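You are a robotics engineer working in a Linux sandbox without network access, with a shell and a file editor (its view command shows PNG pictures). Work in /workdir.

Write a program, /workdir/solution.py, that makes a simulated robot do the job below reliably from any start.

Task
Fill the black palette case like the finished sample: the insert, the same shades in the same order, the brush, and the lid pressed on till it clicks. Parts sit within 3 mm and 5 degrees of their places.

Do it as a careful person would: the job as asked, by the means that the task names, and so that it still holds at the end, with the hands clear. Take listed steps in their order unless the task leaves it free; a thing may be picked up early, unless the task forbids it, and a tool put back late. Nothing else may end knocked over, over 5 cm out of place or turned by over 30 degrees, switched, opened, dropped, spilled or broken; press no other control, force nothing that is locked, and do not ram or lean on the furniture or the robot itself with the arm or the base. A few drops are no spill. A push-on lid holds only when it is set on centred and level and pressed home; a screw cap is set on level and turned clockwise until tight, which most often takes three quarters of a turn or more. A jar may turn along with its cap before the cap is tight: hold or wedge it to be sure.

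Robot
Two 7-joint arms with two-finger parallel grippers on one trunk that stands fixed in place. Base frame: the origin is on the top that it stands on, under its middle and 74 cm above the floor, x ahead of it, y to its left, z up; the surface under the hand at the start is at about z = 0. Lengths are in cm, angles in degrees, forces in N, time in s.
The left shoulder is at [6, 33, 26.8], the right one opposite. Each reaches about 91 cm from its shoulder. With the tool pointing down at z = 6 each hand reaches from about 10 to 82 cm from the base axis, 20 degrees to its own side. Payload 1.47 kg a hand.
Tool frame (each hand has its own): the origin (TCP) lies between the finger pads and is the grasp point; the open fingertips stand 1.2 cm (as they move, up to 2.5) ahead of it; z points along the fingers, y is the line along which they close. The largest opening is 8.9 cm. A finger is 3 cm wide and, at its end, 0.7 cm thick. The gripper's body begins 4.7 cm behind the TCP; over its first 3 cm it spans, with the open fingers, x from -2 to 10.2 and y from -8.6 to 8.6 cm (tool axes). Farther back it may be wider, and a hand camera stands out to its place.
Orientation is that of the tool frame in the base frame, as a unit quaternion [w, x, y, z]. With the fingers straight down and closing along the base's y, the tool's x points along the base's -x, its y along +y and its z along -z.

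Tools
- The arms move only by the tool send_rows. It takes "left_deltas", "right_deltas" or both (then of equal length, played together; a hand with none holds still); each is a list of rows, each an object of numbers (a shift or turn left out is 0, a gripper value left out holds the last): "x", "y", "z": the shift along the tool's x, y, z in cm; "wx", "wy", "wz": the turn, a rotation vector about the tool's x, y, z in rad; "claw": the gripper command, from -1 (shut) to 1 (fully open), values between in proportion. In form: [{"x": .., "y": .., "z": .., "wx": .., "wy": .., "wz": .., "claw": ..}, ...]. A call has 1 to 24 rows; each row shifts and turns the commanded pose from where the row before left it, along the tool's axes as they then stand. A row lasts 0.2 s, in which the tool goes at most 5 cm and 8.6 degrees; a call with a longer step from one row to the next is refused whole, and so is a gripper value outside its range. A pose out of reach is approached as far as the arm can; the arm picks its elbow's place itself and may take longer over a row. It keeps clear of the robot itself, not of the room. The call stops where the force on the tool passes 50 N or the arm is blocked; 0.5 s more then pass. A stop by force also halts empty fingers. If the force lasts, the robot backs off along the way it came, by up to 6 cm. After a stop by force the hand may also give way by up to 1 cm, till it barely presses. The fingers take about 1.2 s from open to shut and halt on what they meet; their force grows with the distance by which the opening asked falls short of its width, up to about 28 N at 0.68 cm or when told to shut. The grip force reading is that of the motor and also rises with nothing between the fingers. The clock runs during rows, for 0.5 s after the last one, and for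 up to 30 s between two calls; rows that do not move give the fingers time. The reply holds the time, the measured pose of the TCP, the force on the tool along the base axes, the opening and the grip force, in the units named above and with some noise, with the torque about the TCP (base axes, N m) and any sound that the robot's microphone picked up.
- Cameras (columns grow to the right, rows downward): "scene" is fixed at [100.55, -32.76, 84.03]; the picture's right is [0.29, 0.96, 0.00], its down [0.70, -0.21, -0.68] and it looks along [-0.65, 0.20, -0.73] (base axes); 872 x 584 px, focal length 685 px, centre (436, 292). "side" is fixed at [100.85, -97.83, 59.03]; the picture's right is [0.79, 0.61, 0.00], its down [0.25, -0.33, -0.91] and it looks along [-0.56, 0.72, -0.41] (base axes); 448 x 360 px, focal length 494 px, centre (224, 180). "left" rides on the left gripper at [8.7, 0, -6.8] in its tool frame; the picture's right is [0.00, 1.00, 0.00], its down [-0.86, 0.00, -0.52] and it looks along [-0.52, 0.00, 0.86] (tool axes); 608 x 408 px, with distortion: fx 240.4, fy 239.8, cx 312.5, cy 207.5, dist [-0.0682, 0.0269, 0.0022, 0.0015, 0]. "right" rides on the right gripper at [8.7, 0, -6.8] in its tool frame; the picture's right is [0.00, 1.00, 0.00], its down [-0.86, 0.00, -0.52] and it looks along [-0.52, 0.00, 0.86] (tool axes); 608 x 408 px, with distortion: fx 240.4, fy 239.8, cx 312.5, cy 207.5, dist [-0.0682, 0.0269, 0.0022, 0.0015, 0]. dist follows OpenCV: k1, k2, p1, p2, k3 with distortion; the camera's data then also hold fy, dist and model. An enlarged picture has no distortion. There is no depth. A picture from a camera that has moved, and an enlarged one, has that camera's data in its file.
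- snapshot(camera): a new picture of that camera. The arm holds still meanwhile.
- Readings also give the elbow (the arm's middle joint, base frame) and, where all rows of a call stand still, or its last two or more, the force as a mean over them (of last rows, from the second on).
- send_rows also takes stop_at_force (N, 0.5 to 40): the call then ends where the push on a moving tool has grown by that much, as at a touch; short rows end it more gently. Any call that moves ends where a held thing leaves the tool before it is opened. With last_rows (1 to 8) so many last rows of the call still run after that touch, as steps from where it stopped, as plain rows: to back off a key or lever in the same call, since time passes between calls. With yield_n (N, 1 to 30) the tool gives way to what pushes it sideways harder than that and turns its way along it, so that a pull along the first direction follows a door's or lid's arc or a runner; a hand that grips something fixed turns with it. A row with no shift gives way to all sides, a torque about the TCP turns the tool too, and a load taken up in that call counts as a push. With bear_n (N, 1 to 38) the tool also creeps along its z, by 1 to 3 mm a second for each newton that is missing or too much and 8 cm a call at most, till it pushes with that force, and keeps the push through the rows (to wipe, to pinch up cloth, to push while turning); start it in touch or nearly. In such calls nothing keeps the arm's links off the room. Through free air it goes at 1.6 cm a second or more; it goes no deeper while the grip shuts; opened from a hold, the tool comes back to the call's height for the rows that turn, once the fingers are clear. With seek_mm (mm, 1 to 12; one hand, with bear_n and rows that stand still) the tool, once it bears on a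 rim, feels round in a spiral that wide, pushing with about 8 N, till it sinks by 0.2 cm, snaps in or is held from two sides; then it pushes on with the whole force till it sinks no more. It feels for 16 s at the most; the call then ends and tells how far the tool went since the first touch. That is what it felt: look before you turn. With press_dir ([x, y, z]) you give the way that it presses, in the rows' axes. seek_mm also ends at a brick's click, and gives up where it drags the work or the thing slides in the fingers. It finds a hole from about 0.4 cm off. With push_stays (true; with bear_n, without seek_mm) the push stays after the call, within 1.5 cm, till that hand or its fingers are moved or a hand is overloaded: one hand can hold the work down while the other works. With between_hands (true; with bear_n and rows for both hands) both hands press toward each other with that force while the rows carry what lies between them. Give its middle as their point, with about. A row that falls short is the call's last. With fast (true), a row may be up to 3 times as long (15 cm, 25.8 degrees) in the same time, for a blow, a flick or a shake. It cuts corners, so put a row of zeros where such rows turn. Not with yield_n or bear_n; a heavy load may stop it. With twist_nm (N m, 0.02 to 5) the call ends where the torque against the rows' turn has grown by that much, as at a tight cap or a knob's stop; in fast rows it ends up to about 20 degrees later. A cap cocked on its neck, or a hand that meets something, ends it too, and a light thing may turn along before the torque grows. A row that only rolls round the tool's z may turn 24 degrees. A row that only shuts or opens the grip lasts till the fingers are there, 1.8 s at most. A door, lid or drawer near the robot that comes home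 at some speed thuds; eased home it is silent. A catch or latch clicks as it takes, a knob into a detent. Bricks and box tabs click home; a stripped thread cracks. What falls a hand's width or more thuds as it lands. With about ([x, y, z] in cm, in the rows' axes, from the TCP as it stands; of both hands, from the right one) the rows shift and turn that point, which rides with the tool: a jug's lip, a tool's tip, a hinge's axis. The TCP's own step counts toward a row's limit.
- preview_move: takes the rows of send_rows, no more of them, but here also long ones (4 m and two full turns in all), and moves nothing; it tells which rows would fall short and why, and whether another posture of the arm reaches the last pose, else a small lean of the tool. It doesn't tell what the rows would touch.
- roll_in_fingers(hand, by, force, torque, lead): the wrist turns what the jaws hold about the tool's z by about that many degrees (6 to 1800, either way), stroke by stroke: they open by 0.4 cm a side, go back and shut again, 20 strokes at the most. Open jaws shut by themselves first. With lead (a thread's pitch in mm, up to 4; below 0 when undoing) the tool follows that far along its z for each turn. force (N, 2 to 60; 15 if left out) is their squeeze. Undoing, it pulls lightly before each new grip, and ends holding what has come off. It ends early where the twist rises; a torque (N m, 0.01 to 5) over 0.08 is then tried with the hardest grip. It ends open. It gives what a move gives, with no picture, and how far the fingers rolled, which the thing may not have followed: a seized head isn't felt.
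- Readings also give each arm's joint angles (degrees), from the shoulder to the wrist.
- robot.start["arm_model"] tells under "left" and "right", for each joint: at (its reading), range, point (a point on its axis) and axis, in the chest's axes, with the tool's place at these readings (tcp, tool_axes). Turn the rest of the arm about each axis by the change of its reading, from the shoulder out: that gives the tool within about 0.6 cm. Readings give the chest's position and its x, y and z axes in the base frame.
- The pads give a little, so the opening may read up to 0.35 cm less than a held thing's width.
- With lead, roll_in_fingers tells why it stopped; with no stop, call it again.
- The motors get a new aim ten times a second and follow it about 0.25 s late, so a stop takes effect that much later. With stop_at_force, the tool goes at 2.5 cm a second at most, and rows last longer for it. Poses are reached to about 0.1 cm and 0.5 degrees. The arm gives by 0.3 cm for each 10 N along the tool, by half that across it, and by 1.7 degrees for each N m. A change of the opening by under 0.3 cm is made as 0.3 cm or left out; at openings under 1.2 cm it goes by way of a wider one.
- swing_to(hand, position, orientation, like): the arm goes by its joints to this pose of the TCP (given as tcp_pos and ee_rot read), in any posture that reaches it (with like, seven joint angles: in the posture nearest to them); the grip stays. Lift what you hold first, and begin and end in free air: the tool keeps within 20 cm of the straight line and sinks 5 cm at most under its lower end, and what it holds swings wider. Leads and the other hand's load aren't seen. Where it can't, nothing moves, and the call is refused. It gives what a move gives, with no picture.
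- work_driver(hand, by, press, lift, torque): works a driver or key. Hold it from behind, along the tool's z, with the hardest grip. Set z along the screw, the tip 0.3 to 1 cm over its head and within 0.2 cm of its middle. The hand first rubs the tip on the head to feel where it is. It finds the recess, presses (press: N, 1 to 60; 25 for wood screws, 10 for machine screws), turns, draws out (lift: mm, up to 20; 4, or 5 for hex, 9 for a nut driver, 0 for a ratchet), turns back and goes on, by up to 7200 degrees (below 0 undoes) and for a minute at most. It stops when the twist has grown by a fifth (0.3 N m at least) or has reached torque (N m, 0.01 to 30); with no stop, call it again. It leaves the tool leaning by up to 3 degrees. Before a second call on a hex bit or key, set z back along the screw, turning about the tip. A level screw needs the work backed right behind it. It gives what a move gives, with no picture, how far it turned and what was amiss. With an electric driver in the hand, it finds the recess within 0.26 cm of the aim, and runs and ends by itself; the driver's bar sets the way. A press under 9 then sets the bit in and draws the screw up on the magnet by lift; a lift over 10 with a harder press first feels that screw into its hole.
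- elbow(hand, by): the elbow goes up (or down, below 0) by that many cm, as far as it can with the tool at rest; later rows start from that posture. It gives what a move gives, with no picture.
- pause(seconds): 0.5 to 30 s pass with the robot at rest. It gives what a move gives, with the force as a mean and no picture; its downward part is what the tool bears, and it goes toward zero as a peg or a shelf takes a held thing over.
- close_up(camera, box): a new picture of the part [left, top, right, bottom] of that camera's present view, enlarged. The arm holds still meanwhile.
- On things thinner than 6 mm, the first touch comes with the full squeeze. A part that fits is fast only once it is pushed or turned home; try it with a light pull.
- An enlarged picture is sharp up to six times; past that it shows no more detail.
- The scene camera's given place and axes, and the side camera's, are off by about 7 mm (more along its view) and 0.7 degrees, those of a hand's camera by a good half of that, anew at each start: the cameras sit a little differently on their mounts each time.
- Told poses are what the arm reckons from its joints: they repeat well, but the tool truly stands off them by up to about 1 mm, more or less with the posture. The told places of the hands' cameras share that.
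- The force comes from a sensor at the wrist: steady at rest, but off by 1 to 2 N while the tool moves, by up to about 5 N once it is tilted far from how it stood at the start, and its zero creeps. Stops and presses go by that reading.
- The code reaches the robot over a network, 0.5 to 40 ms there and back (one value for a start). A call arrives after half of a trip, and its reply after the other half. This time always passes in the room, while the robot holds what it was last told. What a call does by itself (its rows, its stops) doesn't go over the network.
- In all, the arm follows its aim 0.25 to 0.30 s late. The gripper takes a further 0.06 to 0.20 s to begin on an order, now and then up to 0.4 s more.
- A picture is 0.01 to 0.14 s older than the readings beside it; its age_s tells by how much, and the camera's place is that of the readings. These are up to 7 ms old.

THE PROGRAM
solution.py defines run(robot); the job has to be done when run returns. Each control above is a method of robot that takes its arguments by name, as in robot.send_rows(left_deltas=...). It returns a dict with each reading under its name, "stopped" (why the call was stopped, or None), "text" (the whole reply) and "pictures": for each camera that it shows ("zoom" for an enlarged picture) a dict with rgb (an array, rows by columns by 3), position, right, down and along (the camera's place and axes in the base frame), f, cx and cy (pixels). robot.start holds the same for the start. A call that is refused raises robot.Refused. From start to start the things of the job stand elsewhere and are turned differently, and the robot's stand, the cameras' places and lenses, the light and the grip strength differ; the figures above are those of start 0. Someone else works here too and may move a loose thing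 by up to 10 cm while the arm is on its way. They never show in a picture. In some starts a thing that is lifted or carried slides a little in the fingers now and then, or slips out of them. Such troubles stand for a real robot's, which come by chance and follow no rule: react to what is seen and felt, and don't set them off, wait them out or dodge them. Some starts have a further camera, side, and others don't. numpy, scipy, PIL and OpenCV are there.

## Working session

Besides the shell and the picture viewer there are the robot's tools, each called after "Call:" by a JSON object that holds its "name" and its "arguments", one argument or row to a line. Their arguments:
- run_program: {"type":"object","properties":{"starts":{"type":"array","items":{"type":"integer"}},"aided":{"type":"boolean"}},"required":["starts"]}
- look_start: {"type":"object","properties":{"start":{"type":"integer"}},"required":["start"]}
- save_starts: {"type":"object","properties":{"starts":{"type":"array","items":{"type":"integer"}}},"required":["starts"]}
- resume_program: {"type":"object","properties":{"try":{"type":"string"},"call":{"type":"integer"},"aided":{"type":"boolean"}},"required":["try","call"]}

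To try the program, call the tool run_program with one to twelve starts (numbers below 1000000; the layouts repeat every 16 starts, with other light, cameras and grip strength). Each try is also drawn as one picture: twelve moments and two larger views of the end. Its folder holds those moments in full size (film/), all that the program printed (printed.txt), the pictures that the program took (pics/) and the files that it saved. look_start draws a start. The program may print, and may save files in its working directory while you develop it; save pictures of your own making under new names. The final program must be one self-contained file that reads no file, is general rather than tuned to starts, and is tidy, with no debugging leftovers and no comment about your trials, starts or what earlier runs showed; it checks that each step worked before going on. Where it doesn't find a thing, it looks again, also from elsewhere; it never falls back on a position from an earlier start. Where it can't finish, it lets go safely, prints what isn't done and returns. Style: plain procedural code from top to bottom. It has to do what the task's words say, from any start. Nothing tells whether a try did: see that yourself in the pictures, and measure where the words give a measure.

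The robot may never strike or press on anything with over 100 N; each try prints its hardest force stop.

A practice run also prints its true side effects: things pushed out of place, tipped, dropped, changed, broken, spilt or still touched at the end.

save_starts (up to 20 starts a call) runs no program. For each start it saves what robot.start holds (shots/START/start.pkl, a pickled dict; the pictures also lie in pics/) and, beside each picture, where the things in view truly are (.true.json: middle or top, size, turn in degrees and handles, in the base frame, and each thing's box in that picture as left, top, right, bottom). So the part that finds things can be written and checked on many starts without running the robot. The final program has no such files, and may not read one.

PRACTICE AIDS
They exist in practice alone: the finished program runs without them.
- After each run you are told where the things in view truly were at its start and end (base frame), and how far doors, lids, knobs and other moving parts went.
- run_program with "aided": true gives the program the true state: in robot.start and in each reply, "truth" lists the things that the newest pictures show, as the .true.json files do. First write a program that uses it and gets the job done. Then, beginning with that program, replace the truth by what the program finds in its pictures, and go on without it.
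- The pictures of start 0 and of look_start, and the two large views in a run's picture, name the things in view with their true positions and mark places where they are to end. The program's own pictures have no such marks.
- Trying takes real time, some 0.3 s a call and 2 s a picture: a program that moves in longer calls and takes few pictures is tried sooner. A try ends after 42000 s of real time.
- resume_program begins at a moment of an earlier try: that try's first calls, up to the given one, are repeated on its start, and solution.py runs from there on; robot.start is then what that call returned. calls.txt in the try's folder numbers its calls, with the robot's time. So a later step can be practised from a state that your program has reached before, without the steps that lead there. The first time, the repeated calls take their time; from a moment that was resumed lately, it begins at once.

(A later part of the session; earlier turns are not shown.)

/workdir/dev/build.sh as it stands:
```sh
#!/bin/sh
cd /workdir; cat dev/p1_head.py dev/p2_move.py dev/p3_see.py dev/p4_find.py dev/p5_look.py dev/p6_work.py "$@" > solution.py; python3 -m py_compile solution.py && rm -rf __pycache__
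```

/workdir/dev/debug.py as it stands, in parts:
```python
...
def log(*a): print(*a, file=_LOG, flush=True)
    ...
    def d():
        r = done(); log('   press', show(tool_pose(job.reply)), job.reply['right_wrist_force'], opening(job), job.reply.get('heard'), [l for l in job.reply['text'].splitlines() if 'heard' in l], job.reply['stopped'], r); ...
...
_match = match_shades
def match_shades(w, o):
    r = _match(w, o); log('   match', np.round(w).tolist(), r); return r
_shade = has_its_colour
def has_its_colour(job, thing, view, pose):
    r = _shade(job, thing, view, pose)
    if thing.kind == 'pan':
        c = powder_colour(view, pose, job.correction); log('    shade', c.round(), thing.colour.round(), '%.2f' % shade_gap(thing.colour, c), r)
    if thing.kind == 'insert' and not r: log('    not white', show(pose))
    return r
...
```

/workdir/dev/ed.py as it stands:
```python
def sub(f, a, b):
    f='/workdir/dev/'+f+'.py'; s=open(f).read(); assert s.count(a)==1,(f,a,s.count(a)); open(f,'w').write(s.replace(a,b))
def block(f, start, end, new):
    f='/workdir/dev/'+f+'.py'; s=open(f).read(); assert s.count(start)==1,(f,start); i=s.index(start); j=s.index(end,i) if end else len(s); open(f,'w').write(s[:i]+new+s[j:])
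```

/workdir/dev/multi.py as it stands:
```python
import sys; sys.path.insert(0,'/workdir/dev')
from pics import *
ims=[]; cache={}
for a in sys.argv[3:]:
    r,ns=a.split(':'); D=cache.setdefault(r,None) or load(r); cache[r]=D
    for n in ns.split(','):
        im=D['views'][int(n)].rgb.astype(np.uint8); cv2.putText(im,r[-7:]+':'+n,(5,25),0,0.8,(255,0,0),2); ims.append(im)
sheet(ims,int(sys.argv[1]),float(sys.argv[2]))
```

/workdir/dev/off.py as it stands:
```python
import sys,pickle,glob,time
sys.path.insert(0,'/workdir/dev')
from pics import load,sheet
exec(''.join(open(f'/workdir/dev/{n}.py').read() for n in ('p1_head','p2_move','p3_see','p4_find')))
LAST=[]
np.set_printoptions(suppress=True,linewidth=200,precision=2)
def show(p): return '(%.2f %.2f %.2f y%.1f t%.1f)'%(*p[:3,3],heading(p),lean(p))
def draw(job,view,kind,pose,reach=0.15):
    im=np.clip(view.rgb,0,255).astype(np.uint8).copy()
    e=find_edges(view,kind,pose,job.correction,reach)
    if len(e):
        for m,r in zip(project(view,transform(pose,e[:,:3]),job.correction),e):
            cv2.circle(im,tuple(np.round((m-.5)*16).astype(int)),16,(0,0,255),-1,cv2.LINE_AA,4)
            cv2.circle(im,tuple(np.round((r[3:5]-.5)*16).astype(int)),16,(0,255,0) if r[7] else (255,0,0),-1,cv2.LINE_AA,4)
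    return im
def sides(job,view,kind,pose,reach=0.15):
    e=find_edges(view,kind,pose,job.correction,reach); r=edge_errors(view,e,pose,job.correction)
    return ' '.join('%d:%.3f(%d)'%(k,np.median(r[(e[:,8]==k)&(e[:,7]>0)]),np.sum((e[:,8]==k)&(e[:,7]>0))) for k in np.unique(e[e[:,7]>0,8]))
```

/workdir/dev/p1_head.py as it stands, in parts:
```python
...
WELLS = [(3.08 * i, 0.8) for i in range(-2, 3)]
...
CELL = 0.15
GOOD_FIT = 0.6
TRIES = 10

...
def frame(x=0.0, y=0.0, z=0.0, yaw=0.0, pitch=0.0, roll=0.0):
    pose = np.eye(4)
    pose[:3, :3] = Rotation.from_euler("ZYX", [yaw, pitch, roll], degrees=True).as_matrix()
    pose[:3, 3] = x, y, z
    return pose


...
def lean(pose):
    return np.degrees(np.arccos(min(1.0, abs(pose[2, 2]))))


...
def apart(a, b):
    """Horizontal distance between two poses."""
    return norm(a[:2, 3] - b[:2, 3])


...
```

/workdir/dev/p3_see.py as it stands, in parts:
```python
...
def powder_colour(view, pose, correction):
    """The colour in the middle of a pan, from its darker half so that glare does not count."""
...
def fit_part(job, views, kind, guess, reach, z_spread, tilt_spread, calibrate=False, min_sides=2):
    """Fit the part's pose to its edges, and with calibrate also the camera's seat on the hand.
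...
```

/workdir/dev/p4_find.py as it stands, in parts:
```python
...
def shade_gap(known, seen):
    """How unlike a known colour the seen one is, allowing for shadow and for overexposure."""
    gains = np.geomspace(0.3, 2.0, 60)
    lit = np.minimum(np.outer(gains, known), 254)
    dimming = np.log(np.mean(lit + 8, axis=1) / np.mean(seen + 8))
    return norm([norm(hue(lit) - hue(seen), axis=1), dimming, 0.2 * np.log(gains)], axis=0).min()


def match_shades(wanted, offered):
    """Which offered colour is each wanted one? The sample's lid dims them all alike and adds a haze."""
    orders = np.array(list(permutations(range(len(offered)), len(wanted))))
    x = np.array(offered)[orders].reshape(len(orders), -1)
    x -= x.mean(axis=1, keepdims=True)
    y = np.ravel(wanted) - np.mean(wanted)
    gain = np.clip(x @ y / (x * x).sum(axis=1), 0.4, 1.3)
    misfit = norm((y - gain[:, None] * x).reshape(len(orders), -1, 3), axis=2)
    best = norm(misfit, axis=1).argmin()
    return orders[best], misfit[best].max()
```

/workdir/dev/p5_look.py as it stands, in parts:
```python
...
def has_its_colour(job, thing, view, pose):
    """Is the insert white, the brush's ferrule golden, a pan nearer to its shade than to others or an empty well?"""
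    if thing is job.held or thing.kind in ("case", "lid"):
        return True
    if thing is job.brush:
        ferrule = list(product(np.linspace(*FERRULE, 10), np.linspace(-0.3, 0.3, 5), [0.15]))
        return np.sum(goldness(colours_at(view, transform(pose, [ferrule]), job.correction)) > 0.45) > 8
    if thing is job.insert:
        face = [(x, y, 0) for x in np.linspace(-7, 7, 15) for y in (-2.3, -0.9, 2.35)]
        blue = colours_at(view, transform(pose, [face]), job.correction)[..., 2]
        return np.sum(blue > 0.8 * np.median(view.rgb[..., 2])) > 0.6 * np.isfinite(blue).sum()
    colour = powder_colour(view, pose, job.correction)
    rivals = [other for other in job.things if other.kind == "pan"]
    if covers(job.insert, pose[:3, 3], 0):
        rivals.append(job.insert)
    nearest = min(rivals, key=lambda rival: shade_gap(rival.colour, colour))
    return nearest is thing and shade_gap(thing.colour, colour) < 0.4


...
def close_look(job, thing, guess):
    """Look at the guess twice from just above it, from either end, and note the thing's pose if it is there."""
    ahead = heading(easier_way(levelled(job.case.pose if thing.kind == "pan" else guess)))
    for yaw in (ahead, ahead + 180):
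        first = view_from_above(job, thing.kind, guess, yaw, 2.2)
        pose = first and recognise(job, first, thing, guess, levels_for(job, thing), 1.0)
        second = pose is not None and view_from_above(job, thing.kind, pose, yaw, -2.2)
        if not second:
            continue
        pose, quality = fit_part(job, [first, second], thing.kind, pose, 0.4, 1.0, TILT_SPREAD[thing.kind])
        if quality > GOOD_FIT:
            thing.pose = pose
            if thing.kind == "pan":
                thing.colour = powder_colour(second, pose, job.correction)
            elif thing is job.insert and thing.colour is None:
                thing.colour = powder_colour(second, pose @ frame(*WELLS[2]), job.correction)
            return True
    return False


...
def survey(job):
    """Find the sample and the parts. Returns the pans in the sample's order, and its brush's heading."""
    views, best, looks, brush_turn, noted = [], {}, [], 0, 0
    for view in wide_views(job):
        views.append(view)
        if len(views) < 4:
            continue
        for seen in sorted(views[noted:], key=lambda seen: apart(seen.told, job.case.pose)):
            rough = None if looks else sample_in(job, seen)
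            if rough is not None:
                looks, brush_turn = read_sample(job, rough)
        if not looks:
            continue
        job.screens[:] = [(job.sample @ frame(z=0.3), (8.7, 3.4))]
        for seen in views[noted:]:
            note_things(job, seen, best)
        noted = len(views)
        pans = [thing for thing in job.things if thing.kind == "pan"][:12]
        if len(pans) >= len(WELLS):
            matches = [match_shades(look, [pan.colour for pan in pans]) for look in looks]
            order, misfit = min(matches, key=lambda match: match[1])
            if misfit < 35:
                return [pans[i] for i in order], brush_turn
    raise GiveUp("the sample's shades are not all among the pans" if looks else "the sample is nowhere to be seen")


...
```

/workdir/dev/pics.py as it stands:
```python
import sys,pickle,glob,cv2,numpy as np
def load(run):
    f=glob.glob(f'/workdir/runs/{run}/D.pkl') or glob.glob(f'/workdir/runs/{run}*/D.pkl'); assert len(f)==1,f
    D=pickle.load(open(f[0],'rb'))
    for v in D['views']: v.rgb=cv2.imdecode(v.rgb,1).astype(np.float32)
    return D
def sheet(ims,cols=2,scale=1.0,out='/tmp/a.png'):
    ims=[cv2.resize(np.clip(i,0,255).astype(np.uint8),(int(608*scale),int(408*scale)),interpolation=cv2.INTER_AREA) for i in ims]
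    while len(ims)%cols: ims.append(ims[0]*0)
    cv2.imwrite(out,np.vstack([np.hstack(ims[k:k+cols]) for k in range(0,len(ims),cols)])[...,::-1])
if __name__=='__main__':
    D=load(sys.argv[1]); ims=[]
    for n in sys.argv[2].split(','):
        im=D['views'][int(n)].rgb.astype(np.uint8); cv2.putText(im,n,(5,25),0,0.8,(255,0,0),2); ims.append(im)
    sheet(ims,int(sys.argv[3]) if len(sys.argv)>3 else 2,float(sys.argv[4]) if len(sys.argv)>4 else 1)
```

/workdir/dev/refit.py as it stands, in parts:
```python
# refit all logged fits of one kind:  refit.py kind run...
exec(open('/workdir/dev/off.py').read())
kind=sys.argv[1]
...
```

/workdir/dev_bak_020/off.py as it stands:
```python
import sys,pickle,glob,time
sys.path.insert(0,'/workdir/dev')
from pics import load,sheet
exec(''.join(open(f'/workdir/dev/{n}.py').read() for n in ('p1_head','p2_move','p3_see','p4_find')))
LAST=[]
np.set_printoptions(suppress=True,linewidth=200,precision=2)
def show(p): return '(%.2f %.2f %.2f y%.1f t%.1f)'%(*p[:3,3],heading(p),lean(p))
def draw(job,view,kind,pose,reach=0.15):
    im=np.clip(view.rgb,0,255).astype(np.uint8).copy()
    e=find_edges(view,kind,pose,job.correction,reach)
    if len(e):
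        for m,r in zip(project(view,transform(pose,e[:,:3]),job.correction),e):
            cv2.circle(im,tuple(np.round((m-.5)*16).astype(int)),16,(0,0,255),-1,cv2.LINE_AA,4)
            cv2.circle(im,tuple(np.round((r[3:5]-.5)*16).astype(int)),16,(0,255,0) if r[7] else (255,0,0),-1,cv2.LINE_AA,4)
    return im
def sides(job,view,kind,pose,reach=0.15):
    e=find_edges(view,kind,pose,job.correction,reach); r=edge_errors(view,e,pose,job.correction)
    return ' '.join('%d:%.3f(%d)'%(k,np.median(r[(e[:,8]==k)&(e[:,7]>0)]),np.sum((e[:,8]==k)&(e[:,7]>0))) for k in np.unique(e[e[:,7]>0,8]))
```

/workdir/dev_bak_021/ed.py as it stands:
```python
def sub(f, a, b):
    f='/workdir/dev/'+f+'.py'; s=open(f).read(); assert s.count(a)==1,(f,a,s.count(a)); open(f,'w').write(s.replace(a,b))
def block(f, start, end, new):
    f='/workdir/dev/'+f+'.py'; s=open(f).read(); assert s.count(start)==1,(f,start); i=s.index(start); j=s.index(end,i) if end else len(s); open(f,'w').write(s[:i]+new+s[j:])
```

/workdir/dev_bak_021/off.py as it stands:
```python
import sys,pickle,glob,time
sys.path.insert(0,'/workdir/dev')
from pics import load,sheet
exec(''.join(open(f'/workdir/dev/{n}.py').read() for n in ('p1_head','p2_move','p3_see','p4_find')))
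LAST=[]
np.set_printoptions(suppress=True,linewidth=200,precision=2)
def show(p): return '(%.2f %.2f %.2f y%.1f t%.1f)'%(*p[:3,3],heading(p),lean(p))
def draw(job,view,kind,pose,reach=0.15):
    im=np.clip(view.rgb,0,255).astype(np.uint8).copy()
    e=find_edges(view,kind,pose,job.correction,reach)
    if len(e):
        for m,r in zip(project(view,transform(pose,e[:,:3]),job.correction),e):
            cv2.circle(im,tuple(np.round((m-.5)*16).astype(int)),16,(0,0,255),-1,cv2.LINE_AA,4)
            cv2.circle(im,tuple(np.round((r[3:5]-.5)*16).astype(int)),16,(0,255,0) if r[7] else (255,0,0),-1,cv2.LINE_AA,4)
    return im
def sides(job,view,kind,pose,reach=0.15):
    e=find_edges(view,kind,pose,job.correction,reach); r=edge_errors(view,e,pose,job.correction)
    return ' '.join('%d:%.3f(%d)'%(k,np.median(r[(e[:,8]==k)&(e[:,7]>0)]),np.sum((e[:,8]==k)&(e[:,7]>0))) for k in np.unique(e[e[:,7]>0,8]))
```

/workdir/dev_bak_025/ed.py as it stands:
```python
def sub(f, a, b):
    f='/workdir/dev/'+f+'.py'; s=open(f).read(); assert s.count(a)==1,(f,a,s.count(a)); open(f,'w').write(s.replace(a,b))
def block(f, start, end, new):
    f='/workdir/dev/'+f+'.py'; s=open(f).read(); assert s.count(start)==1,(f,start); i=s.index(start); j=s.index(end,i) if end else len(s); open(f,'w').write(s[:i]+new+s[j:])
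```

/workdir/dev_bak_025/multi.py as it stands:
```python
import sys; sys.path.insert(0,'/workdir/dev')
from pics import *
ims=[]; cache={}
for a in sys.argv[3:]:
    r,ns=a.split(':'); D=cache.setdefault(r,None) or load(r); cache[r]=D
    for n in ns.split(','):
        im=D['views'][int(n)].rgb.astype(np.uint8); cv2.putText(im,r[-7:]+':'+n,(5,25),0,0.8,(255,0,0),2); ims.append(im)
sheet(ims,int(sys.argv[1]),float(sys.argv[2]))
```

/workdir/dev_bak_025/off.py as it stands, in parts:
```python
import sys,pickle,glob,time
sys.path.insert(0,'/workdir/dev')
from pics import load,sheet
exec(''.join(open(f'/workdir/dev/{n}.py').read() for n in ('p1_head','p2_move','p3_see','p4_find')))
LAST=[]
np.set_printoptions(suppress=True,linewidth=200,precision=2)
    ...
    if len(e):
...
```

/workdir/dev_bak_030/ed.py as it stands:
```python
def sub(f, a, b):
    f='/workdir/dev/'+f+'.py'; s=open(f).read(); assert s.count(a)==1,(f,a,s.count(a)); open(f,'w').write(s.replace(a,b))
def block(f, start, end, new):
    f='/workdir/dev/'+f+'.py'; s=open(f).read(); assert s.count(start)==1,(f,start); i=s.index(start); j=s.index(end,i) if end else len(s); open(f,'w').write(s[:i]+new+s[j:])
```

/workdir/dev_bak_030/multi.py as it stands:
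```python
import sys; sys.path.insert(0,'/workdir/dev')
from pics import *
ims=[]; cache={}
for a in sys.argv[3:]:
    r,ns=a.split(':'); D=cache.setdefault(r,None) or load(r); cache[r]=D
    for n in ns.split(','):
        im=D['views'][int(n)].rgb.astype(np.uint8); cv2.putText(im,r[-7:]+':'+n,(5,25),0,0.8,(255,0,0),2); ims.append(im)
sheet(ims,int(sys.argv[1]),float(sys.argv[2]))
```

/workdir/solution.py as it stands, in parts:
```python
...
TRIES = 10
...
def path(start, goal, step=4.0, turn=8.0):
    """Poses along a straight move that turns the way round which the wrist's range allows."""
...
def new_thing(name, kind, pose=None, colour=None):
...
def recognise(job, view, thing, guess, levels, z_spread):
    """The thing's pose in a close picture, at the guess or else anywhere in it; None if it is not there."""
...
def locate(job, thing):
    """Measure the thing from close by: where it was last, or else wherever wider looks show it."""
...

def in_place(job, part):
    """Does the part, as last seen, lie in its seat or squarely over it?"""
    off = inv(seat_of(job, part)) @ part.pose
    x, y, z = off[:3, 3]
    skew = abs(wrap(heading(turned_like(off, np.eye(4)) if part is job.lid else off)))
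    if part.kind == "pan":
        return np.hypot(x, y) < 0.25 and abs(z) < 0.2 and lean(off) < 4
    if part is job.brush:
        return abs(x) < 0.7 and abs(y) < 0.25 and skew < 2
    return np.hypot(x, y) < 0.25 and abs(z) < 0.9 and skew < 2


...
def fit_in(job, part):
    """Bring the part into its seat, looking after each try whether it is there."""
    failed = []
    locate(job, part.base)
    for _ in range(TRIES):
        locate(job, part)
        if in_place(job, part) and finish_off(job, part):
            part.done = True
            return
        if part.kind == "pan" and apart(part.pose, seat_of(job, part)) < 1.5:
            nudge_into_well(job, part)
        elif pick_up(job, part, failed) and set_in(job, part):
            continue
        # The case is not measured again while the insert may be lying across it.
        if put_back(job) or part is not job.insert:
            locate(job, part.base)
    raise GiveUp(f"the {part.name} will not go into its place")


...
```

View /tmp/a.png

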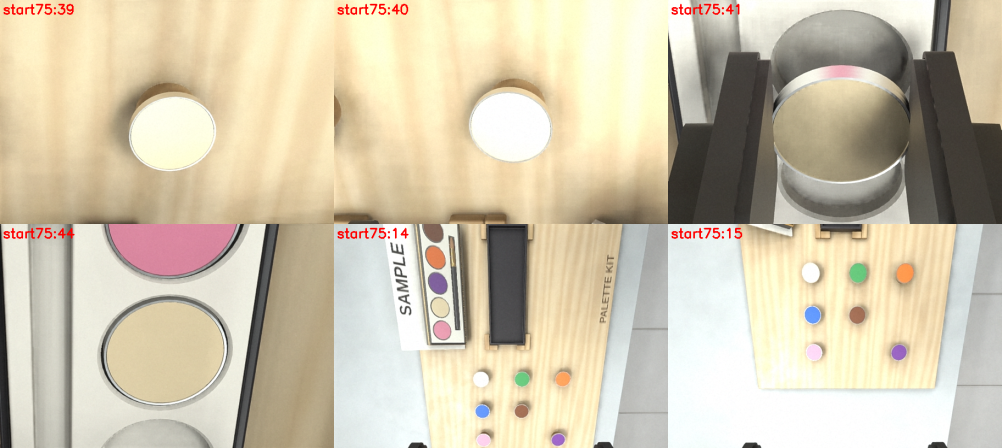

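```bash
cd /workdir && cat > /tmp/e.py <<'E'
exec(open('/workdir/dev/ed.py').read())
block('p4_find','def match_shades',None,'''def match_shades(wanted, offered):
    """Which offered colour is each wanted one? The sample's lid dims them all alike and adds a haze.

    Returns the worst misfit, the order, and the chosen colours with what overexposure clipped put back.
    """
    orders = np.array(list(permutations(range(len(offered)), len(wanted))))
    chosen, wanted = np.array(offered)[orders], np.array(wanted)
    clipped = chosen > CLIPPED
    weights = np.where(clipped, 0.01, 1.0)

    def mean(values):
        return np.average(np.broadcast_to(values, chosen.shape), (1, 2), weights, keepdims=True)

    spread = chosen - mean(chosen)
    gain = np.clip(mean(spread * wanted) / mean(spread ** 2), 0.4, 1.3)
    restored = np.where(clipped, mean(chosen) + (wanted - mean(wanted)) / gain, chosen)
    errors = wanted - mean(wanted) - gain * spread
    misfits = norm(np.where(clipped & (errors > 0), 0.3 * errors, errors), axis=2)
    best = norm(misfits, axis=1).argmin()
    return misfits[best].max(), orders[best], restored[best]


''')
sub('p1_head','''GOOD_FIT = 0.6
''','''CLIPPED = 250
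GOOD_FIT = 0.6
''')
sub('p5_look','''            matches = [match_shades(look, [pan.colour for pan in pans]) for look in looks]
            order, misfit = min(matches, key=lambda match: match[1])
            if misfit < 35:
''','''            matches = [match_shades(look, [pan.colour for pan in pans]) for look in looks]
            misfit, order, colours = min(matches, key=lambda match: match[0])
            if misfit < 35:
                for i, colour in zip(order, colours):
                    pans[i].colour = colour
''')
sub('p5_look','''            if thing.kind == "pan":
                thing.colour = powder_colour(second, pose, job.correction)
''','''            if thing.kind == "pan":
                colour = powder_colour(second, pose, job.correction)
                thing.colour = colour if colour.max() < CLIPPED else thing.colour
''')
E
python3 /tmp/e.py && tail -5 dev/p4_find.py && cat > /tmp/m.py <<'E'
import re
exec(open('/workdir/dev/off.py').read())
rows=[]
for f in sorted(glob.glob('/workdir/runs/0[23]*/log.txt')):
    L=open(f).read().splitlines()
    pl=[l for l in L if l.startswith('< plan')]
    if not pl: continue
    c=re.findall(r"\('(shade \d|spare pan)', '[^']*', array\(\[([^\]]*)\]",pl[0])
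    if len(c)<5: continue
    off=[np.array([float(v) for v in x.split(',')]) for _,x in c]
    true=[[n for n,_ in c].index('shade %d'%k) for k in range(1,6)]
    M=[l for l in L if l.startswith('   match')]
    looks=[np.array(eval(re.search(r'(\[\[.*\]\])',l).group(1))) for l in M[-3:]]
    old=min(float(re.search(r'float\d+\(([\d.]+)\)',l).group(1)) for l in M[-3:])
    m,o,col=min((match_shades(w,off) for w in looks),key=lambda m:m[0])
    ok=all(list(match_shades(w,off)[1])==true for w in looks)
    # what if one true pan were missing: the misfit must be over the limit
    miss=min(min(match_shades(w,[x for j,x in enumerate(off) if j!=t])[0] for w in looks) for t in true) if len(off)>5 else 99
    rows.append((old,m,ok,miss,f.split('/')[3],col[0].round(),col[1].round(),col[3].round()))
rows.sort(key=lambda r:-r[0])
for r in rows[:12]+rows[-2:]: print('old %.0f new %.0f ok %s missing %.0f %s'%r[:5],*r[5:])
print(len(rows),'max new',max(r[1] for r in rows),'all ok',all(r[2] for r in rows),'min missing',min(r[3] for r in rows))
E
python3 /tmp/m.py
```

```text
    misfits = norm(np.where(clipped & (errors > 0), 0.3 * errors, errors), axis=2)
    best = norm(misfits, axis=1).argmin()
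    return misfits[best].max(), orders[best], restored[best]


old 34 new 17 ok True missing 41 032_start75 [335. 210. 237.] [341. 318. 254.] [318. 164.  94.]
old 29 new 15 ok True missing 40 029_start38 [319. 196. 225.] [324. 297. 242.] [314. 154.  88.]
old 28 new 14 ok True missing 36 031_start57 [332. 197. 223.] [336. 298. 239.] [320. 153.  84.]
old 28 new 14 ok True missing 37 030_start57 [331. 197. 223.] [333. 296. 239.] [316. 153.  83.]
old 28 new 14 ok True missing 36 022_start2 [326. 198. 225.] [332. 301. 240.] [316. 156.  87.]
old 28 new 14 ok True missing 37 025_start2 [327. 199. 225.] [333. 300. 240.] [317. 155.  87.]
old 25 new 13 ok True missing 43 025_start5 [313. 184. 210.] [318. 284. 224.] [295. 146.  74.]
old 25 new 12 ok True missing 39 031_start49 [319. 181. 207.] [323. 275. 221.] [303. 143.  76.]
old 25 new 14 ok True missing 38 029_start33 [312. 203. 244.] [319. 306. 261.] [301. 160.  94.]
old 24 new 16 ok True missing 46 027_start28 [304. 182. 198.] [309. 247. 211.] [288. 142.  75.]
old 24 new 13 ok True missing 43 022_start5 [314. 184. 210.] [319. 283. 222.] [296. 146.  74.]
old 24 new 13 ok True missing 42 027_start5 [314. 185. 211.] [318. 284. 222.] [297. 146.  74.]
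old 9 new 8 ok True missing 45 027_start22 [234. 154. 177.] [236. 223. 187.] [228. 120.  60.]
old 8 new 8 ok True missing 44 025_start3 [238. 167. 202.] [241. 239. 214.] [234. 133.  72.]
62 max new 19.00764447430625 all ok True min missing 32.50762963556622
```

```bash
cd /workdir && cat > /tmp/e.py <<'E'
exec(open('/workdir/dev/ed.py').read())
sub('p4_find','''    return misfits[best].max(), orders[best], restored[best]
''','''    return misfits[best].max(), orders[best], [colour * min(1, CLIPPED / colour.max()) for colour in restored[best]]
''')
sub('p5_look','misfit < 35','misfit < 30')
E
python3 /tmp/e.py && cat > /tmp/m2.py <<'E'
import re,multiprocessing
exec(open('/workdir/dev/off.py').read())
def one(f):
    L=open(f).read().splitlines(); run=f.split('/')[3]
    pl=[l for l in L if l.startswith('< plan')]
    c=re.findall(r"\('(shade \d|spare pan)', '[^']*', array\(\[([^\]]*)\]",pl[0])
    off=[np.array([float(v) for v in x.split(',')]) for _,x in c]; names=[n if n!='spare pan' else n+str(i) for i,(n,_) in enumerate(c)]
    looks=[np.array(eval(re.search(r'(\[\[.*\]\])',l).group(1))) for l in [l for l in L if l.startswith('   match')][-3:]]
    m,o,col=min((match_shades(w,off) for w in looks),key=lambda m:m[0])
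    ref=dict(zip(names,off))
    for i,x in zip(o,col): ref[names[i]]=x
    D=load(run); well=None; cur=None; out=[]; empt=[]; ins=None; done=set()
    for l in L:
        if l.startswith('> locate'): cur=l[9:].strip()
        if l.startswith('< locate'): cur=None
        m=re.match(r'\s+fit#(\d+) (\w+) \[(\d+), (\d+)\].* q([\d.]+)',l)
        if not m or cur is None or float(m.group(5))<0.6: continue
        vs,kind,g,p,q,corr=D['fits'][int(m.group(1))][:6]
        V=[D['views'][n] for n in vs]
        for v in V: v.screens=[]
        if kind=='insert':
            ins=p
            if well is None: well=powder_colour(V[1],p@frame(*WELLS[2]),corr)
            elif abs(p[2,3]-2.42)<0.2 and 'shade 2' not in done:
                for v in V:
                    s=powder_colour(v,p@frame(*WELLS[1]),corr); empt.append(shade_gap(ref['shade 2'],s)-shade_gap(well,s))
        if kind=='pan':
            over=apart(ins,p)<7.5
            if over: done.add(cur)
            for v in V:
                s=powder_colour(v,p,corr); own=shade_gap(ref[cur],s)
                riv={k:shade_gap(x,s) for k,x in ref.items() if k!=cur}
                if over: riv['well']=shade_gap(well,s)
                k=min(riv,key=riv.get); out.append((riv[k]-own,own,cur,k,over,s.round()))
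            if s.max()<CLIPPED: ref[cur]=s
    w=min(out,key=lambda o:o[0]) if out else (9,0,'','',0,0)
    return w[0],'%s margin %.3f own %.2f %s vs %s over %s %s'%(run,*w)+' maxown %.2f'%max([o[1] for o in out]+[0])+' empty %.3f'%min(empt+[9])
with multiprocessing.Pool(4) as P: R=P.map(one,sorted(glob.glob('/workdir/runs/029*/log.txt')+glob.glob('/workdir/runs/03[0-2]*/log.txt')))
for r in sorted(R)[:12]: print(r[1])
print(sorted(float(r[1].split()[-1]) for r in R)[:8], sorted(float(r[1].split()[-3]) for r in R)[-5:])
ref={'cream':np.array([341,318,254])*250/341,'pink':np.array([335,210,237])*250/335,'well':np.array([203,201,189.])}
for s in ([219,204,166],[232,216,177],[254,254,253],[254,254,226],[197,195,183],[234,233,219]): print(s,{k:round(shade_gap(v,np.array(s,float)),3) for k,v in ref.items()})
E
python3 /tmp/m2.py
```

```text
032_start75 margin 0.034 own 0.06 shade 2 vs shade 1 over False [254. 254. 253.] maxown 0.06 empty 0.018
032_start69 margin 0.043 own 0.12 shade 2 vs well over True [187. 170. 151.] maxown 0.12 empty 0.037
032_start72 margin 0.080 own 0.03 shade 2 vs well over True [253. 251. 205.] maxown 0.07 empty 0.024
030_start52 margin 0.084 own 0.03 shade 2 vs well over True [255. 234. 187.] maxown 0.05 empty 0.023
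029_start38 margin 0.085 own 0.04 shade 2 vs shade 1 over False [254. 254. 233.] maxown 0.14 empty 0.029
029_start33 margin 0.091 own 0.06 shade 2 vs well over True [206. 197. 170.] maxown 0.14 empty 0.029
032_start71 margin 0.096 own 0.08 shade 2 vs well over True [170. 152. 122.] maxown 0.12 empty 0.047
029_start23 margin 0.102 own 0.03 shade 2 vs shade 1 over False [255. 255. 229.] maxown 0.07 empty 0.043
029_start37 margin 0.111 own 0.06 shade 2 vs well over True [180. 168. 138.] maxown 0.11 empty 0.048
032_start64 margin 0.112 own 0.07 shade 2 vs well over True [175. 159. 129.] maxown 0.14 empty 0.056
032_start68 margin 0.113 own 0.06 shade 2 vs well over True [211. 196. 161.] maxown 0.10 empty 0.006
032_start74 margin 0.113 own 0.07 shade 2 vs well over True [170. 167. 142.] maxown 0.12 empty 0.035
[-0.124, 0.006, 0.018, 0.02, 0.022, 0.023, 0.024, 0.025] [0.14, 0.14, 0.15, 0.15, 0.15]
[219, 204, 166] {'cream': np.float64(0.031), 'pink': np.float64(0.251), 'well': np.float64(0.143)}
[232, 216, 177] {'cream': np.float64(0.027), 'pink': np.float64(0.232), 'well': np.float64(0.139)}
[254, 254, 253] {'cream': np.float64(0.061), 'pink': np.float64(0.095), 'well': np.float64(0.057)}
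[254, 254, 226] {'cream': np.float64(0.038), 'pink': np.float64(0.14), 'well': np.float64(0.058)}
[197, 195, 183] {'cream': np.float64(0.158), 'pink': np.float64(0.235), 'well': np.float64(0.016)}
[234, 233, 219] {'cream': np.float64(0.087), 'pink': np.float64(0.144), 'well': np.float64(0.03)}
```

```bash
cd /workdir && cat > /tmp/m3.py <<'E'
import re,multiprocessing
exec(open('/workdir/dev/off.py').read())
def one(f):
    L=open(f).read().splitlines(); run=f.split('/')[3]
    D=load(run); cur=None; out=[]; ins=None; filled=set(); ims=[]
    for l in L:
        if l.startswith('> locate'): cur=l[9:].strip()
        if l.startswith('< locate'): cur=None
        m=re.match(r'< set_in shade (\d) True',l)
        if m: filled.add(int(m.group(1))-1)
        m=re.match(r'\s+fit#(\d+) (\w+) \[(\d+), (\d+)\].* q([\d.]+)',l)
        if not m or cur is None or float(m.group(5))<0.6: continue
        vs,kind,g,p,q,corr=D['fits'][int(m.group(1))][:6]
        V=[D['views'][n] for n in vs]; job=SimpleNamespace(correction=corr)
        for v in V: v.screens=[]
        if kind=='insert' and abs(p[2,3]-2.42)<0.2 and len(filled)<1:
            for k in (1,3):
                w=p@frame(*WELLS[k])
                p1,q1=fit_part(job,V[:1],'pan',w,0.55,1.0,12); p2,q2=fit_part(job,V,'pan',p1,0.4,1.0,12)
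                out.append((min(q1,q2),'%.2f/%.2f(z%.2f t%.0f)'%(q1,q2,p2[2,3]-w[2,3],lean(p2))))
    return max(out)[0],run+' '+' '.join(o[1] for o in out)
with multiprocessing.Pool(4) as P: R=P.map(one,sorted(glob.glob('/workdir/runs/029*/log.txt')+glob.glob('/workdir/runs/032*/log.txt')))
for r in sorted(R)[::-1][:10]: print(r[1])
E
python3 /tmp/m3.py; grep -B1 -A3 'shade \[187. 170. 151' runs/032_start69/log.txt | cut -c1-140;  grep -E 'fit#.* pan \[[0-9]+, ' runs/032_start69/log.txt | sed -n 3,4p
```

```text
029_start38 0.64/0.54(z-0.06 t16) 0.77/0.80(z-0.17 t3)
032_start72 0.71/0.55(z-0.09 t17) 0.85/0.70(z-0.22 t4)
032_start73 0.48/0.50(z-0.10 t9) 0.79/0.66(z-0.24 t3)
032_start71 0.43/0.45(z-0.08 t7) 0.64/0.65(z-0.18 t2)
032_start67 0.23/0.38(z-0.15 t3) 0.64/0.62(z-0.27 t1)
032_start66 0.39/0.54(z-0.12 t6) 0.61/0.58(z-0.18 t4)
032_start68 0.55/0.38(z-0.39 t16) 0.72/0.55(z-0.18 t2)
029_start43 0.22/0.42(z-0.17 t6) 0.67/0.50(z-0.21 t1)
029_start46 0.42/0.41(z-0.13 t2) 0.49/0.50(z-0.10 t4)
029_start41 0.40/0.51(z-0.13 t3) 0.48/0.62(z-0.19 t3)
    fit#39 pan [44] from (39.43 -18.82 2.41 y135.1 t0.0) -> (39.42 -18.75 2.33 y135.1 t0.3) q1.00
    shade [187. 170. 151.] [253. 238. 219.] 0.08 True
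  t348 send (37.24 -19.61 8.58 y-44.9 t0.0)  err [-0.    0.03  0.03] [ 0.3   0.12 -0.09] F [0.2, 0.0, 0.1] w 8.87 
    fit#40 pan [44, 45] from (39.42 -18.75 2.33 y135.1 t0.3) -> (39.43 -18.76 2.36 y135.1 t0.3) q1.00
< locate shade 2  (39.43 -18.76 2.36 y135.1 t0.3) off seat (0.04 -0.05 -0.05 y0.0 t0.3) t349
    fit#34 pan [39, 40] from (44.48 -29.04 2.51 y-0.0 t0.4) -> (44.53 -29.07 2.61 y-0.0 t0.2) q1.00
    fit#40 pan [44, 45] from (39.42 -18.75 2.33 y135.1 t0.3) -> (39.43 -18.76 2.36 y135.1 t0.3) q1.00
```

```bash
cd /workdir && cat > /tmp/e.py <<'E'
exec(open('/workdir/dev/ed.py').read())
sub('p5_look','''    nearest = min(rivals, key=lambda rival: shade_gap(rival.colour, colour))
    return nearest is thing and shade_gap(thing.colour, colour) < 0.4
''','''    nearest = min(shade_gap(rival.colour, colour) for rival in rivals)
    return shade_gap(thing.colour, colour) <= min(1.4 * nearest, 0.4)
''')
sub('p5_look','''a pan nearer to its shade than to others or an empty well?''','''a pan as near to its shade as to others or an empty well?''')
sub('debug','''r = _match(w, o); log('   match', np.round(w).tolist(), r); return r''','''r = _match(w, o); log('   match', np.round(w).tolist(), r[:2]); return r''')
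E
python3 /tmp/e.py; awk '/^> fit_in lid/{f=1} f{print}' runs/032_start65/log.txt | grep -vE '^  open|^    cand|stop_at_force.: 3\} .*w [0-9.]+ $' | sed -n 12,110p | grep -vE 'send' | cut -c1-170
```

```text
    fit#91 lid [84] from (24.10 -17.33 1.25 y46.0 t0.0) -> (23.95 -17.43 1.42 y46.1 t0.2) q0.98
    fit#92 lid [84, 85] from (23.95 -17.43 1.42 y46.1 t0.2) -> (23.96 -17.43 1.41 y46.1 t0.1) q0.97
< locate lid  (23.96 -17.43 1.41 y46.1 t0.1) t666
> pick_up lid 
< pick_up lid  True (-4.50 -0.00 1.93 y0.0 t0.1) t683
> set_in lid
> measure_load lid
    fit#93 lid [86] from (43.27 -10.36 3.92 y-44.8 t0.3) -> (43.41 -10.34 4.07 y-45.1 t0.2) q0.99
< measure_load lid True (-4.39 -0.10 1.85 y0.3 t0.4) t690
> check_base lid
    fit#94 insert [87] from (41.30 -19.49 2.46 y135.2 t0.4) -> (41.28 -19.46 2.41 y135.2 t0.3) q1.00
< check_base lid True (41.28 -19.46 2.41 y135.2 t0.3) t692
> let_go 
> clings lid
    fit#95 lid [88] from (42.03 -18.64 6.09 y-44.7 t0.3) -> (41.81 -18.83 6.10 y-45.0 t0.3) q0.07
    fit#96 lid [88] from (40.46 -20.24 6.10 y-44.7 t0.3) -> (40.58 -20.11 6.10 y-44.4 t0.3) q0.08
< clings lid False  t711
< let_go    t711
< set_in lid True  t711
> locate lid
    fit#97 lid [89] from (41.28 -19.46 2.35 y135.2 t0.0) -> (41.33 -19.52 2.81 y135.6 t1.2) q0.76
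    fit#98 lid [89] from (41.18 -19.29 2.40 y134.0 t0.0) -> (41.13 -19.33 2.72 y135.7 t2.3) q0.76
    fit#99 lid [89] from (41.13 -19.33 2.72 y135.7 t2.3) -> (41.13 -19.32 2.73 y135.7 t2.3) q0.76
    fit#100 lid [89, 90] from (41.13 -19.33 2.72 y135.7 t2.3) -> (41.17 -19.30 2.73 y135.2 t2.6) q0.78
< locate lid  (41.17 -19.30 2.73 y135.2 t2.6) off seat (0.19 -0.04 0.38 y-0.0 t2.6) t719
> click_lid_shut 
> touch_down 
< touch_down  True felt 0.32 t731
   press (41.41 -19.44 5.74 y-44.9 t0.4) [-1.4, -0.8, 9.1] 0.0 None [] None False
   press (41.46 -19.44 5.69 y-45.0 t0.5) [-3.6, -1.4, 13.9] 0.0 None [] None False
   press (41.47 -19.45 5.68 y-44.8 t0.7) [-4.8, -1.7, 20.4] 0.0 None [] None False
   press (41.50 -19.45 5.66 y-44.8 t0.7) [-7.9, -2.8, 27.7] 0.0 None [] None False
   press (41.51 -19.47 5.65 y-44.8 t1.0) [-7.3, -2.9, 31.3] 0.0 None [] None False
   press (41.52 -19.46 5.62 y-44.8 t1.2) [-8.5, -3.1, 37.1] 0.0 None [] None False
   press (41.52 -19.45 5.62 y-44.8 t1.4) [-6.5, -4.1, 36.5] 0.0 None [] None False
   eased (40.93 -19.65 5.73 y-44.7 t0.3) [0.3, -0.1, 1.0]
> touch_down 
< touch_down  True felt 0.36 t761
   press (44.24 -22.19 5.77 y-44.8 t0.5) [-1.4, -0.3, 8.0] 0.0 None [] None False
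   press (44.30 -22.17 5.76 y-44.9 t0.7) [-2.4, -0.5, 14.3] 0.0 None [] None False
   press (44.33 -22.18 5.74 y-44.9 t0.7) [-4.9, -1.3, 19.6] 0.0 None [] None False
   press (44.35 -22.18 5.71 y-45.0 t0.9) [-6.7, -2.9, 26.1] 0.0 None [] None False
   press (44.37 -22.17 5.69 y-45.0 t1.0) [-7.4, -2.9, 31.7] 0.0 None [] None False
   press (44.38 -22.19 5.67 y-45.0 t1.2) [-9.5, -2.4, 38.0] 0.0 None [] None False
   press (44.38 -22.19 5.67 y-45.0 t1.3) [-6.9, -4.1, 39.0] 0.0 None [] None False
   eased (43.69 -22.33 5.82 y-44.8 t0.2) [0.2, 0.0, 0.8]
> touch_down 
< touch_down  True felt 0.19 t792
   press (38.55 -16.57 5.59 y-44.9 t0.5) [-2.1, 0.3, 9.7] 0.0 None [] None False
   press (38.62 -16.52 5.57 y-45.0 t0.6) [-2.5, -1.2, 13.7] 0.0 None [] None False
   press (38.65 -16.50 5.56 y-44.9 t0.7) [-3.0, -1.9, 18.5] 0.0 None [] None False
   press (38.67 -16.51 5.54 y-44.9 t0.9) [-5.6, -2.0, 25.2] 0.0 None [] None False
   press (38.71 -16.52 5.51 y-44.9 t0.8) [-6.9, -3.8, 32.1] 0.0 None [] None False
   press (38.71 -16.53 5.49 y-44.9 t0.9) [-7.7, -4.8, 38.0] 0.0 None [] None False
   press (38.72 -16.54 5.49 y-44.9 t1.1) [-7.2, -3.2, 37.2] 0.0 None [] None False
   eased (38.15 -16.75 5.64 y-44.9 t0.2) [0.3, 0.6, 0.9]
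< click_lid_shut  False  t811
> pick_up lid 
< pick_up lid  True (0.00 -0.00 1.93 y-0.0 t0.0) t826
> set_in lid
> measure_load lid
    fit#101 lid [91] from (46.54 -13.47 4.00 y-44.8 t0.4) -> (46.56 -13.38 4.04 y-45.0 t0.7) q0.98
< measure_load lid True (-0.04 -0.08 1.91 y0.2 t1.1) t829
> check_base lid
    fit#102 insert [92] from (41.28 -19.46 2.41 y135.2 t0.3) -> (41.38 -19.49 2.46 y135.1 t0.2) q1.00
< check_base lid True (41.38 -19.49 2.46 y135.1 t0.2) t831
```

```bash
cd /workdir && grep -H '^< pick_up lid' runs/0{29,30,31,32}*/log.txt | grep -v '(-\?0.00 ' | cut -c1-120;  grep -H '^< pick_up insert' runs/0{29,32}*/log.txt | grep -v '(-\?0.00 ' | cut -c1-120; awk '/^< check_base lid True/{f=1} f{print} /^> clings lid/{if(f)exit}' runs/032_start65/log.txt | cut -c1-175; grep -h '^< locate lid.*off seat' runs/0{29,32}*/log.txt | cut -c48-100 | tr '\n' ';'; python3 dev/multi.py 2 0.9 032_start65:86,87,89,90
```

```text
runs/029_start33/log.txt:< pick_up lid  True (-4.50 0.00 1.95 y0.0 t0.4) t654
runs/032_start65/log.txt:< pick_up lid  True (-4.50 -0.00 1.93 y0.0 t0.1) t683
runs/029_start43/log.txt:< pick_up insert  False None t157
< check_base lid True (41.28 -19.46 2.41 y135.2 t0.3) t692
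  t693 send (44.34 -22.62 5.87 y-44.5 t0.4)  err [ 0.01 -0.06  0.03] [0.31 0.26 0.11] F [0.2, 0.1, 0.2] w 5.8 
  t694 send (44.39 -22.60 5.62 y-44.6 t0.3) {'stop_at_force': 3} err [ 0.03 -0.12 -0.  ] [0.6  0.37 0.17] F [0.2, 0.0, 0.0] w 5.8 
  t696 send (44.43 -22.58 5.37 y-44.7 t0.5) {'stop_at_force': 3} err [ 0.   -0.06  0.03] [0.1  0.19 0.24] F [0.2, -0.1, 0.1] w 5.8 
  t697 send (44.41 -22.58 5.12 y-44.7 t0.3) {'stop_at_force': 3} err [-0.03 -0.07  0.03] [-0.1   0.13  0.31] F [0.2, -0.1, -0.1] w 5.8 
  t698 send (44.38 -22.57 4.87 y-44.8 t0.2) {'stop_at_force': 3} err [ 0.04 -0.05  0.04] [ 0.12 -0.1  -0.14] F [0.2, 0.1, 0.0] w 5.8 
  t699 send (44.40 -22.59 4.62 y-44.5 t0.4) {'stop_at_force': 3} err [ 0.05 -0.04  0.28] [0.35 0.16 0.24] F [0.0, -0.2, 1.4] w 5.8 stopped in row 3 (right hand): the force on 
> let_go 
  open 6.35 -> 6.32 0.1 F [0.2, -0.3, 0.8] (44.35 -22.60 4.77 y-44.4 t0.6)
  open 6.90 -> 6.92 0.0 F [0.3, -0.1, 0.7] (44.36 -22.60 4.67 y-44.3 t0.6)
  open 7.45 -> 7.44 0.2 F [0.2, -0.2, 0.4] (44.36 -22.59 4.47 y-44.3 t0.6)
  open 8.00 -> 8.0 0.1 F [0.4, -0.1, 0.7] (44.37 -22.62 4.34 y-44.3 t0.6)
  t710 send (44.33 -22.59 7.31 y-44.3 t0.6)  err [ 0.01 -0.01 -0.  ] [-0.    0.   -0.11] F [0.4, -0.1, 0.2] w 8.04 
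> clings lid
ff seat (0.03 -0.03 0.41 y0.5 t0.9) t706;ff seat (-0.21 0.06 0.37 y0.2 t0.7) t689;ff seat (0.02 0.03 0.40 y0.2 t1.7) t687;ff seat (-0.01 0.02 0.41 y0.0 t0.4) t712;ff seat (-0.01 0.05 0.42 y0.2 t0.3) t703;ff seat (0.01 -0.03 0.42 y0.2 t0.5) t717;ff seat (-0.03 0.01 0.41 y0.6 t0.5) t686;ff seat (-0.03 0.03 0.40 y0.1 t0.4) t702;ff seat (0.02 -0.01 0.40 y0.1 t0.7) t697;ff seat (-0.02 -0.04 0.39 y0.3 t0.7) t808;ff seat (0.01 0.02 0.41 y0.3 t0.4) t706;ff seat (0.07 0.04 0.41 y0.1 t0.6) t696;ff seat (0.02 0.06 0.40 y0.3 t0.5) t721;ff seat (0.19 -0.04 0.38 y-0.0 t2.6) t719;ff seat (0.05 0.04 0.39 y0.1 t0.6) t861;ff seat (-0.02 0.02 0.42 y0.3 t0.3) t720;ff seat (-0.02 0.01 0.40 y0.2 t0.8) t701;ff seat (-0.01 0.01 0.38 y0.1 t1.0) t679;ff seat (0.02 0.01 0.38 y-0.0 t1.0) t756;ff seat (0.01 0.00 0.45 y0.2 t0.5) t691;ff seat (0.02 -0.02 0.29 y-0.1 t0.3) t698;ff seat (0.01 0.01 0.40 y0.2 t0.8) t682;ff seat (0.00 -0.06 0.30 y0.0 t0.8) t704;ff seat (-0.02 -0.00 0.40 y0.0 t0.7) t702;
```

View /tmp/a.png

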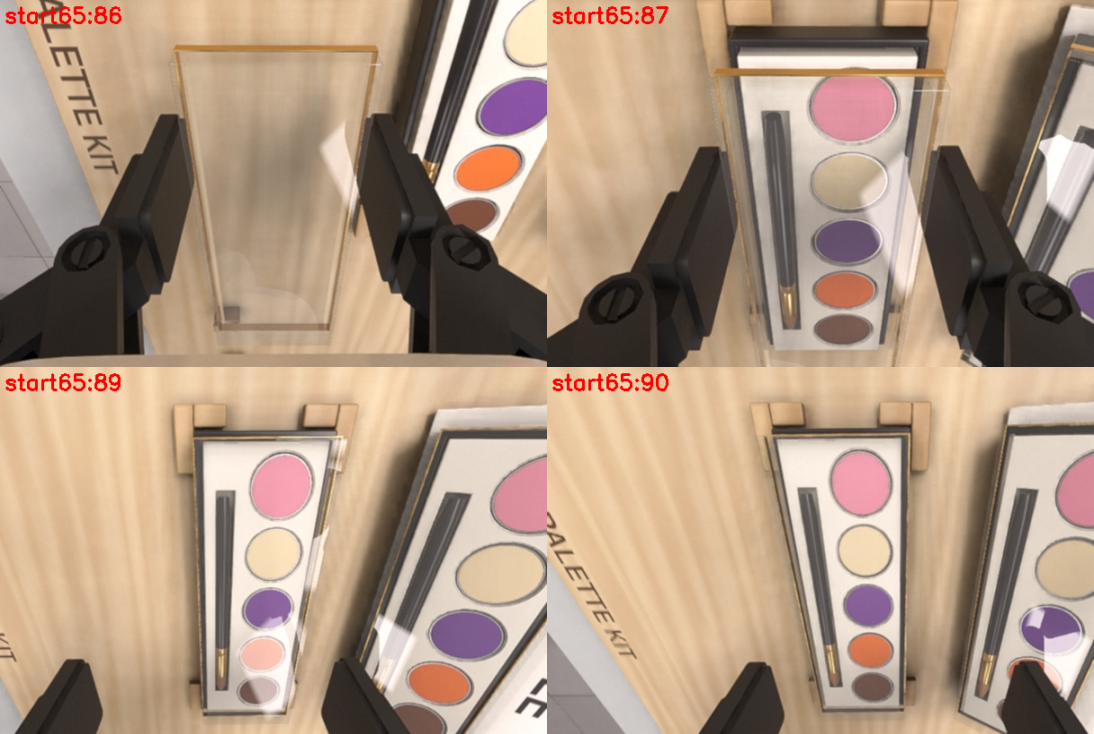

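```bash
cd /workdir && cat > /tmp/e.py <<'E'
exec(open('/workdir/dev/ed.py').read())
sub('p6_work','''def in_place(job, part):
    """Does the part, as last seen, lie in its seat or squarely over it?"""''','''def in_place(job, part, attempt):
    """Does the part, as last seen, lie in its seat or squarely over it? A lid is held to a finer limit at first."""''')
sub('p6_work','''    return np.hypot(x, y) < 0.25 and abs(z) < 0.9 and skew < 2
''','''    limit = 0.14 if part is job.lid and attempt < 3 else 0.25
    return np.hypot(x, y) < limit and abs(z) < 0.9 and skew < 2
''')
sub('p6_work','''    for _ in range(TRIES):
        locate(job, part)
        if in_place(job, part) and''','''    for attempt in range(TRIES):
        locate(job, part)
        if in_place(job, part, attempt) and''')
E
python3 /tmp/e.py && dev/build.sh dev/debug.py && cat > /tmp/t2.py <<'E'
exec(open('/workdir/solution.py').read().split('# ---- debug')[0])
import sys; sys.path.insert(0,'/workdir/dev')
from pics import load
D=load('032_start75')
f=D['fits'][39]; v=D['views'][f[0][0]]; v.screens=[]
off=[np.array(c,np.float32) for c in ([253.94,253.89,253.45],[253.83,209.94,237.08],[253.82,163.65,93.64],[106.95,202.96,127.79],[164,112,86],[159,103,201],[102,154,253.5])]
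m,o,cols=match_shades([np.array(c,np.float32) for c in [[205.0, 138.0, 155.0], [208.0, 196.0, 162.0], [110.0, 86.0, 134.0], [196.0, 112.0, 74.0], [109.0, 86.0, 75.0]]],off)
pans=[new_thing('p%d'%i,'pan',None,c) for i,c in enumerate(off)]
for i,c in zip(o,cols): pans[i].colour=c
job=SimpleNamespace(correction=f[5],held=None,rim=2.0,brush=None,lid=None)
job.insert=new_thing('insert','insert',frame(37.73,-15.95,2.39,135),np.array([203,201,189.])); job.things=pans+[job.insert]
job.case=new_thing('case','case',frame(37.73,-15.95,2.0,135))
print(m,o,[has_its_colour(job,p,v,f[3]) for p in pans], recognise(job,v,pans[0],f[2],[2.5,1.3],1.0)[:3,3])
job.lid=new_thing('lid','lid',frame(37.73,-15.95,2.7,135)@frame(0.19)); job.lid.base=job.insert; job.lid.seat=frame(z=.35)
print([in_place(job,job.lid,k) for k in range(5)])
E
python3 /tmp/t2.py
```

```text
17.21469675313022 [1 0 5 2 4] [np.True_, np.False_, np.False_, np.False_, np.False_, np.False_, np.False_] [ 39.35630648 -18.67236307   2.38577541]
[np.False_, np.False_, np.False_, np.True_, np.True_]
```

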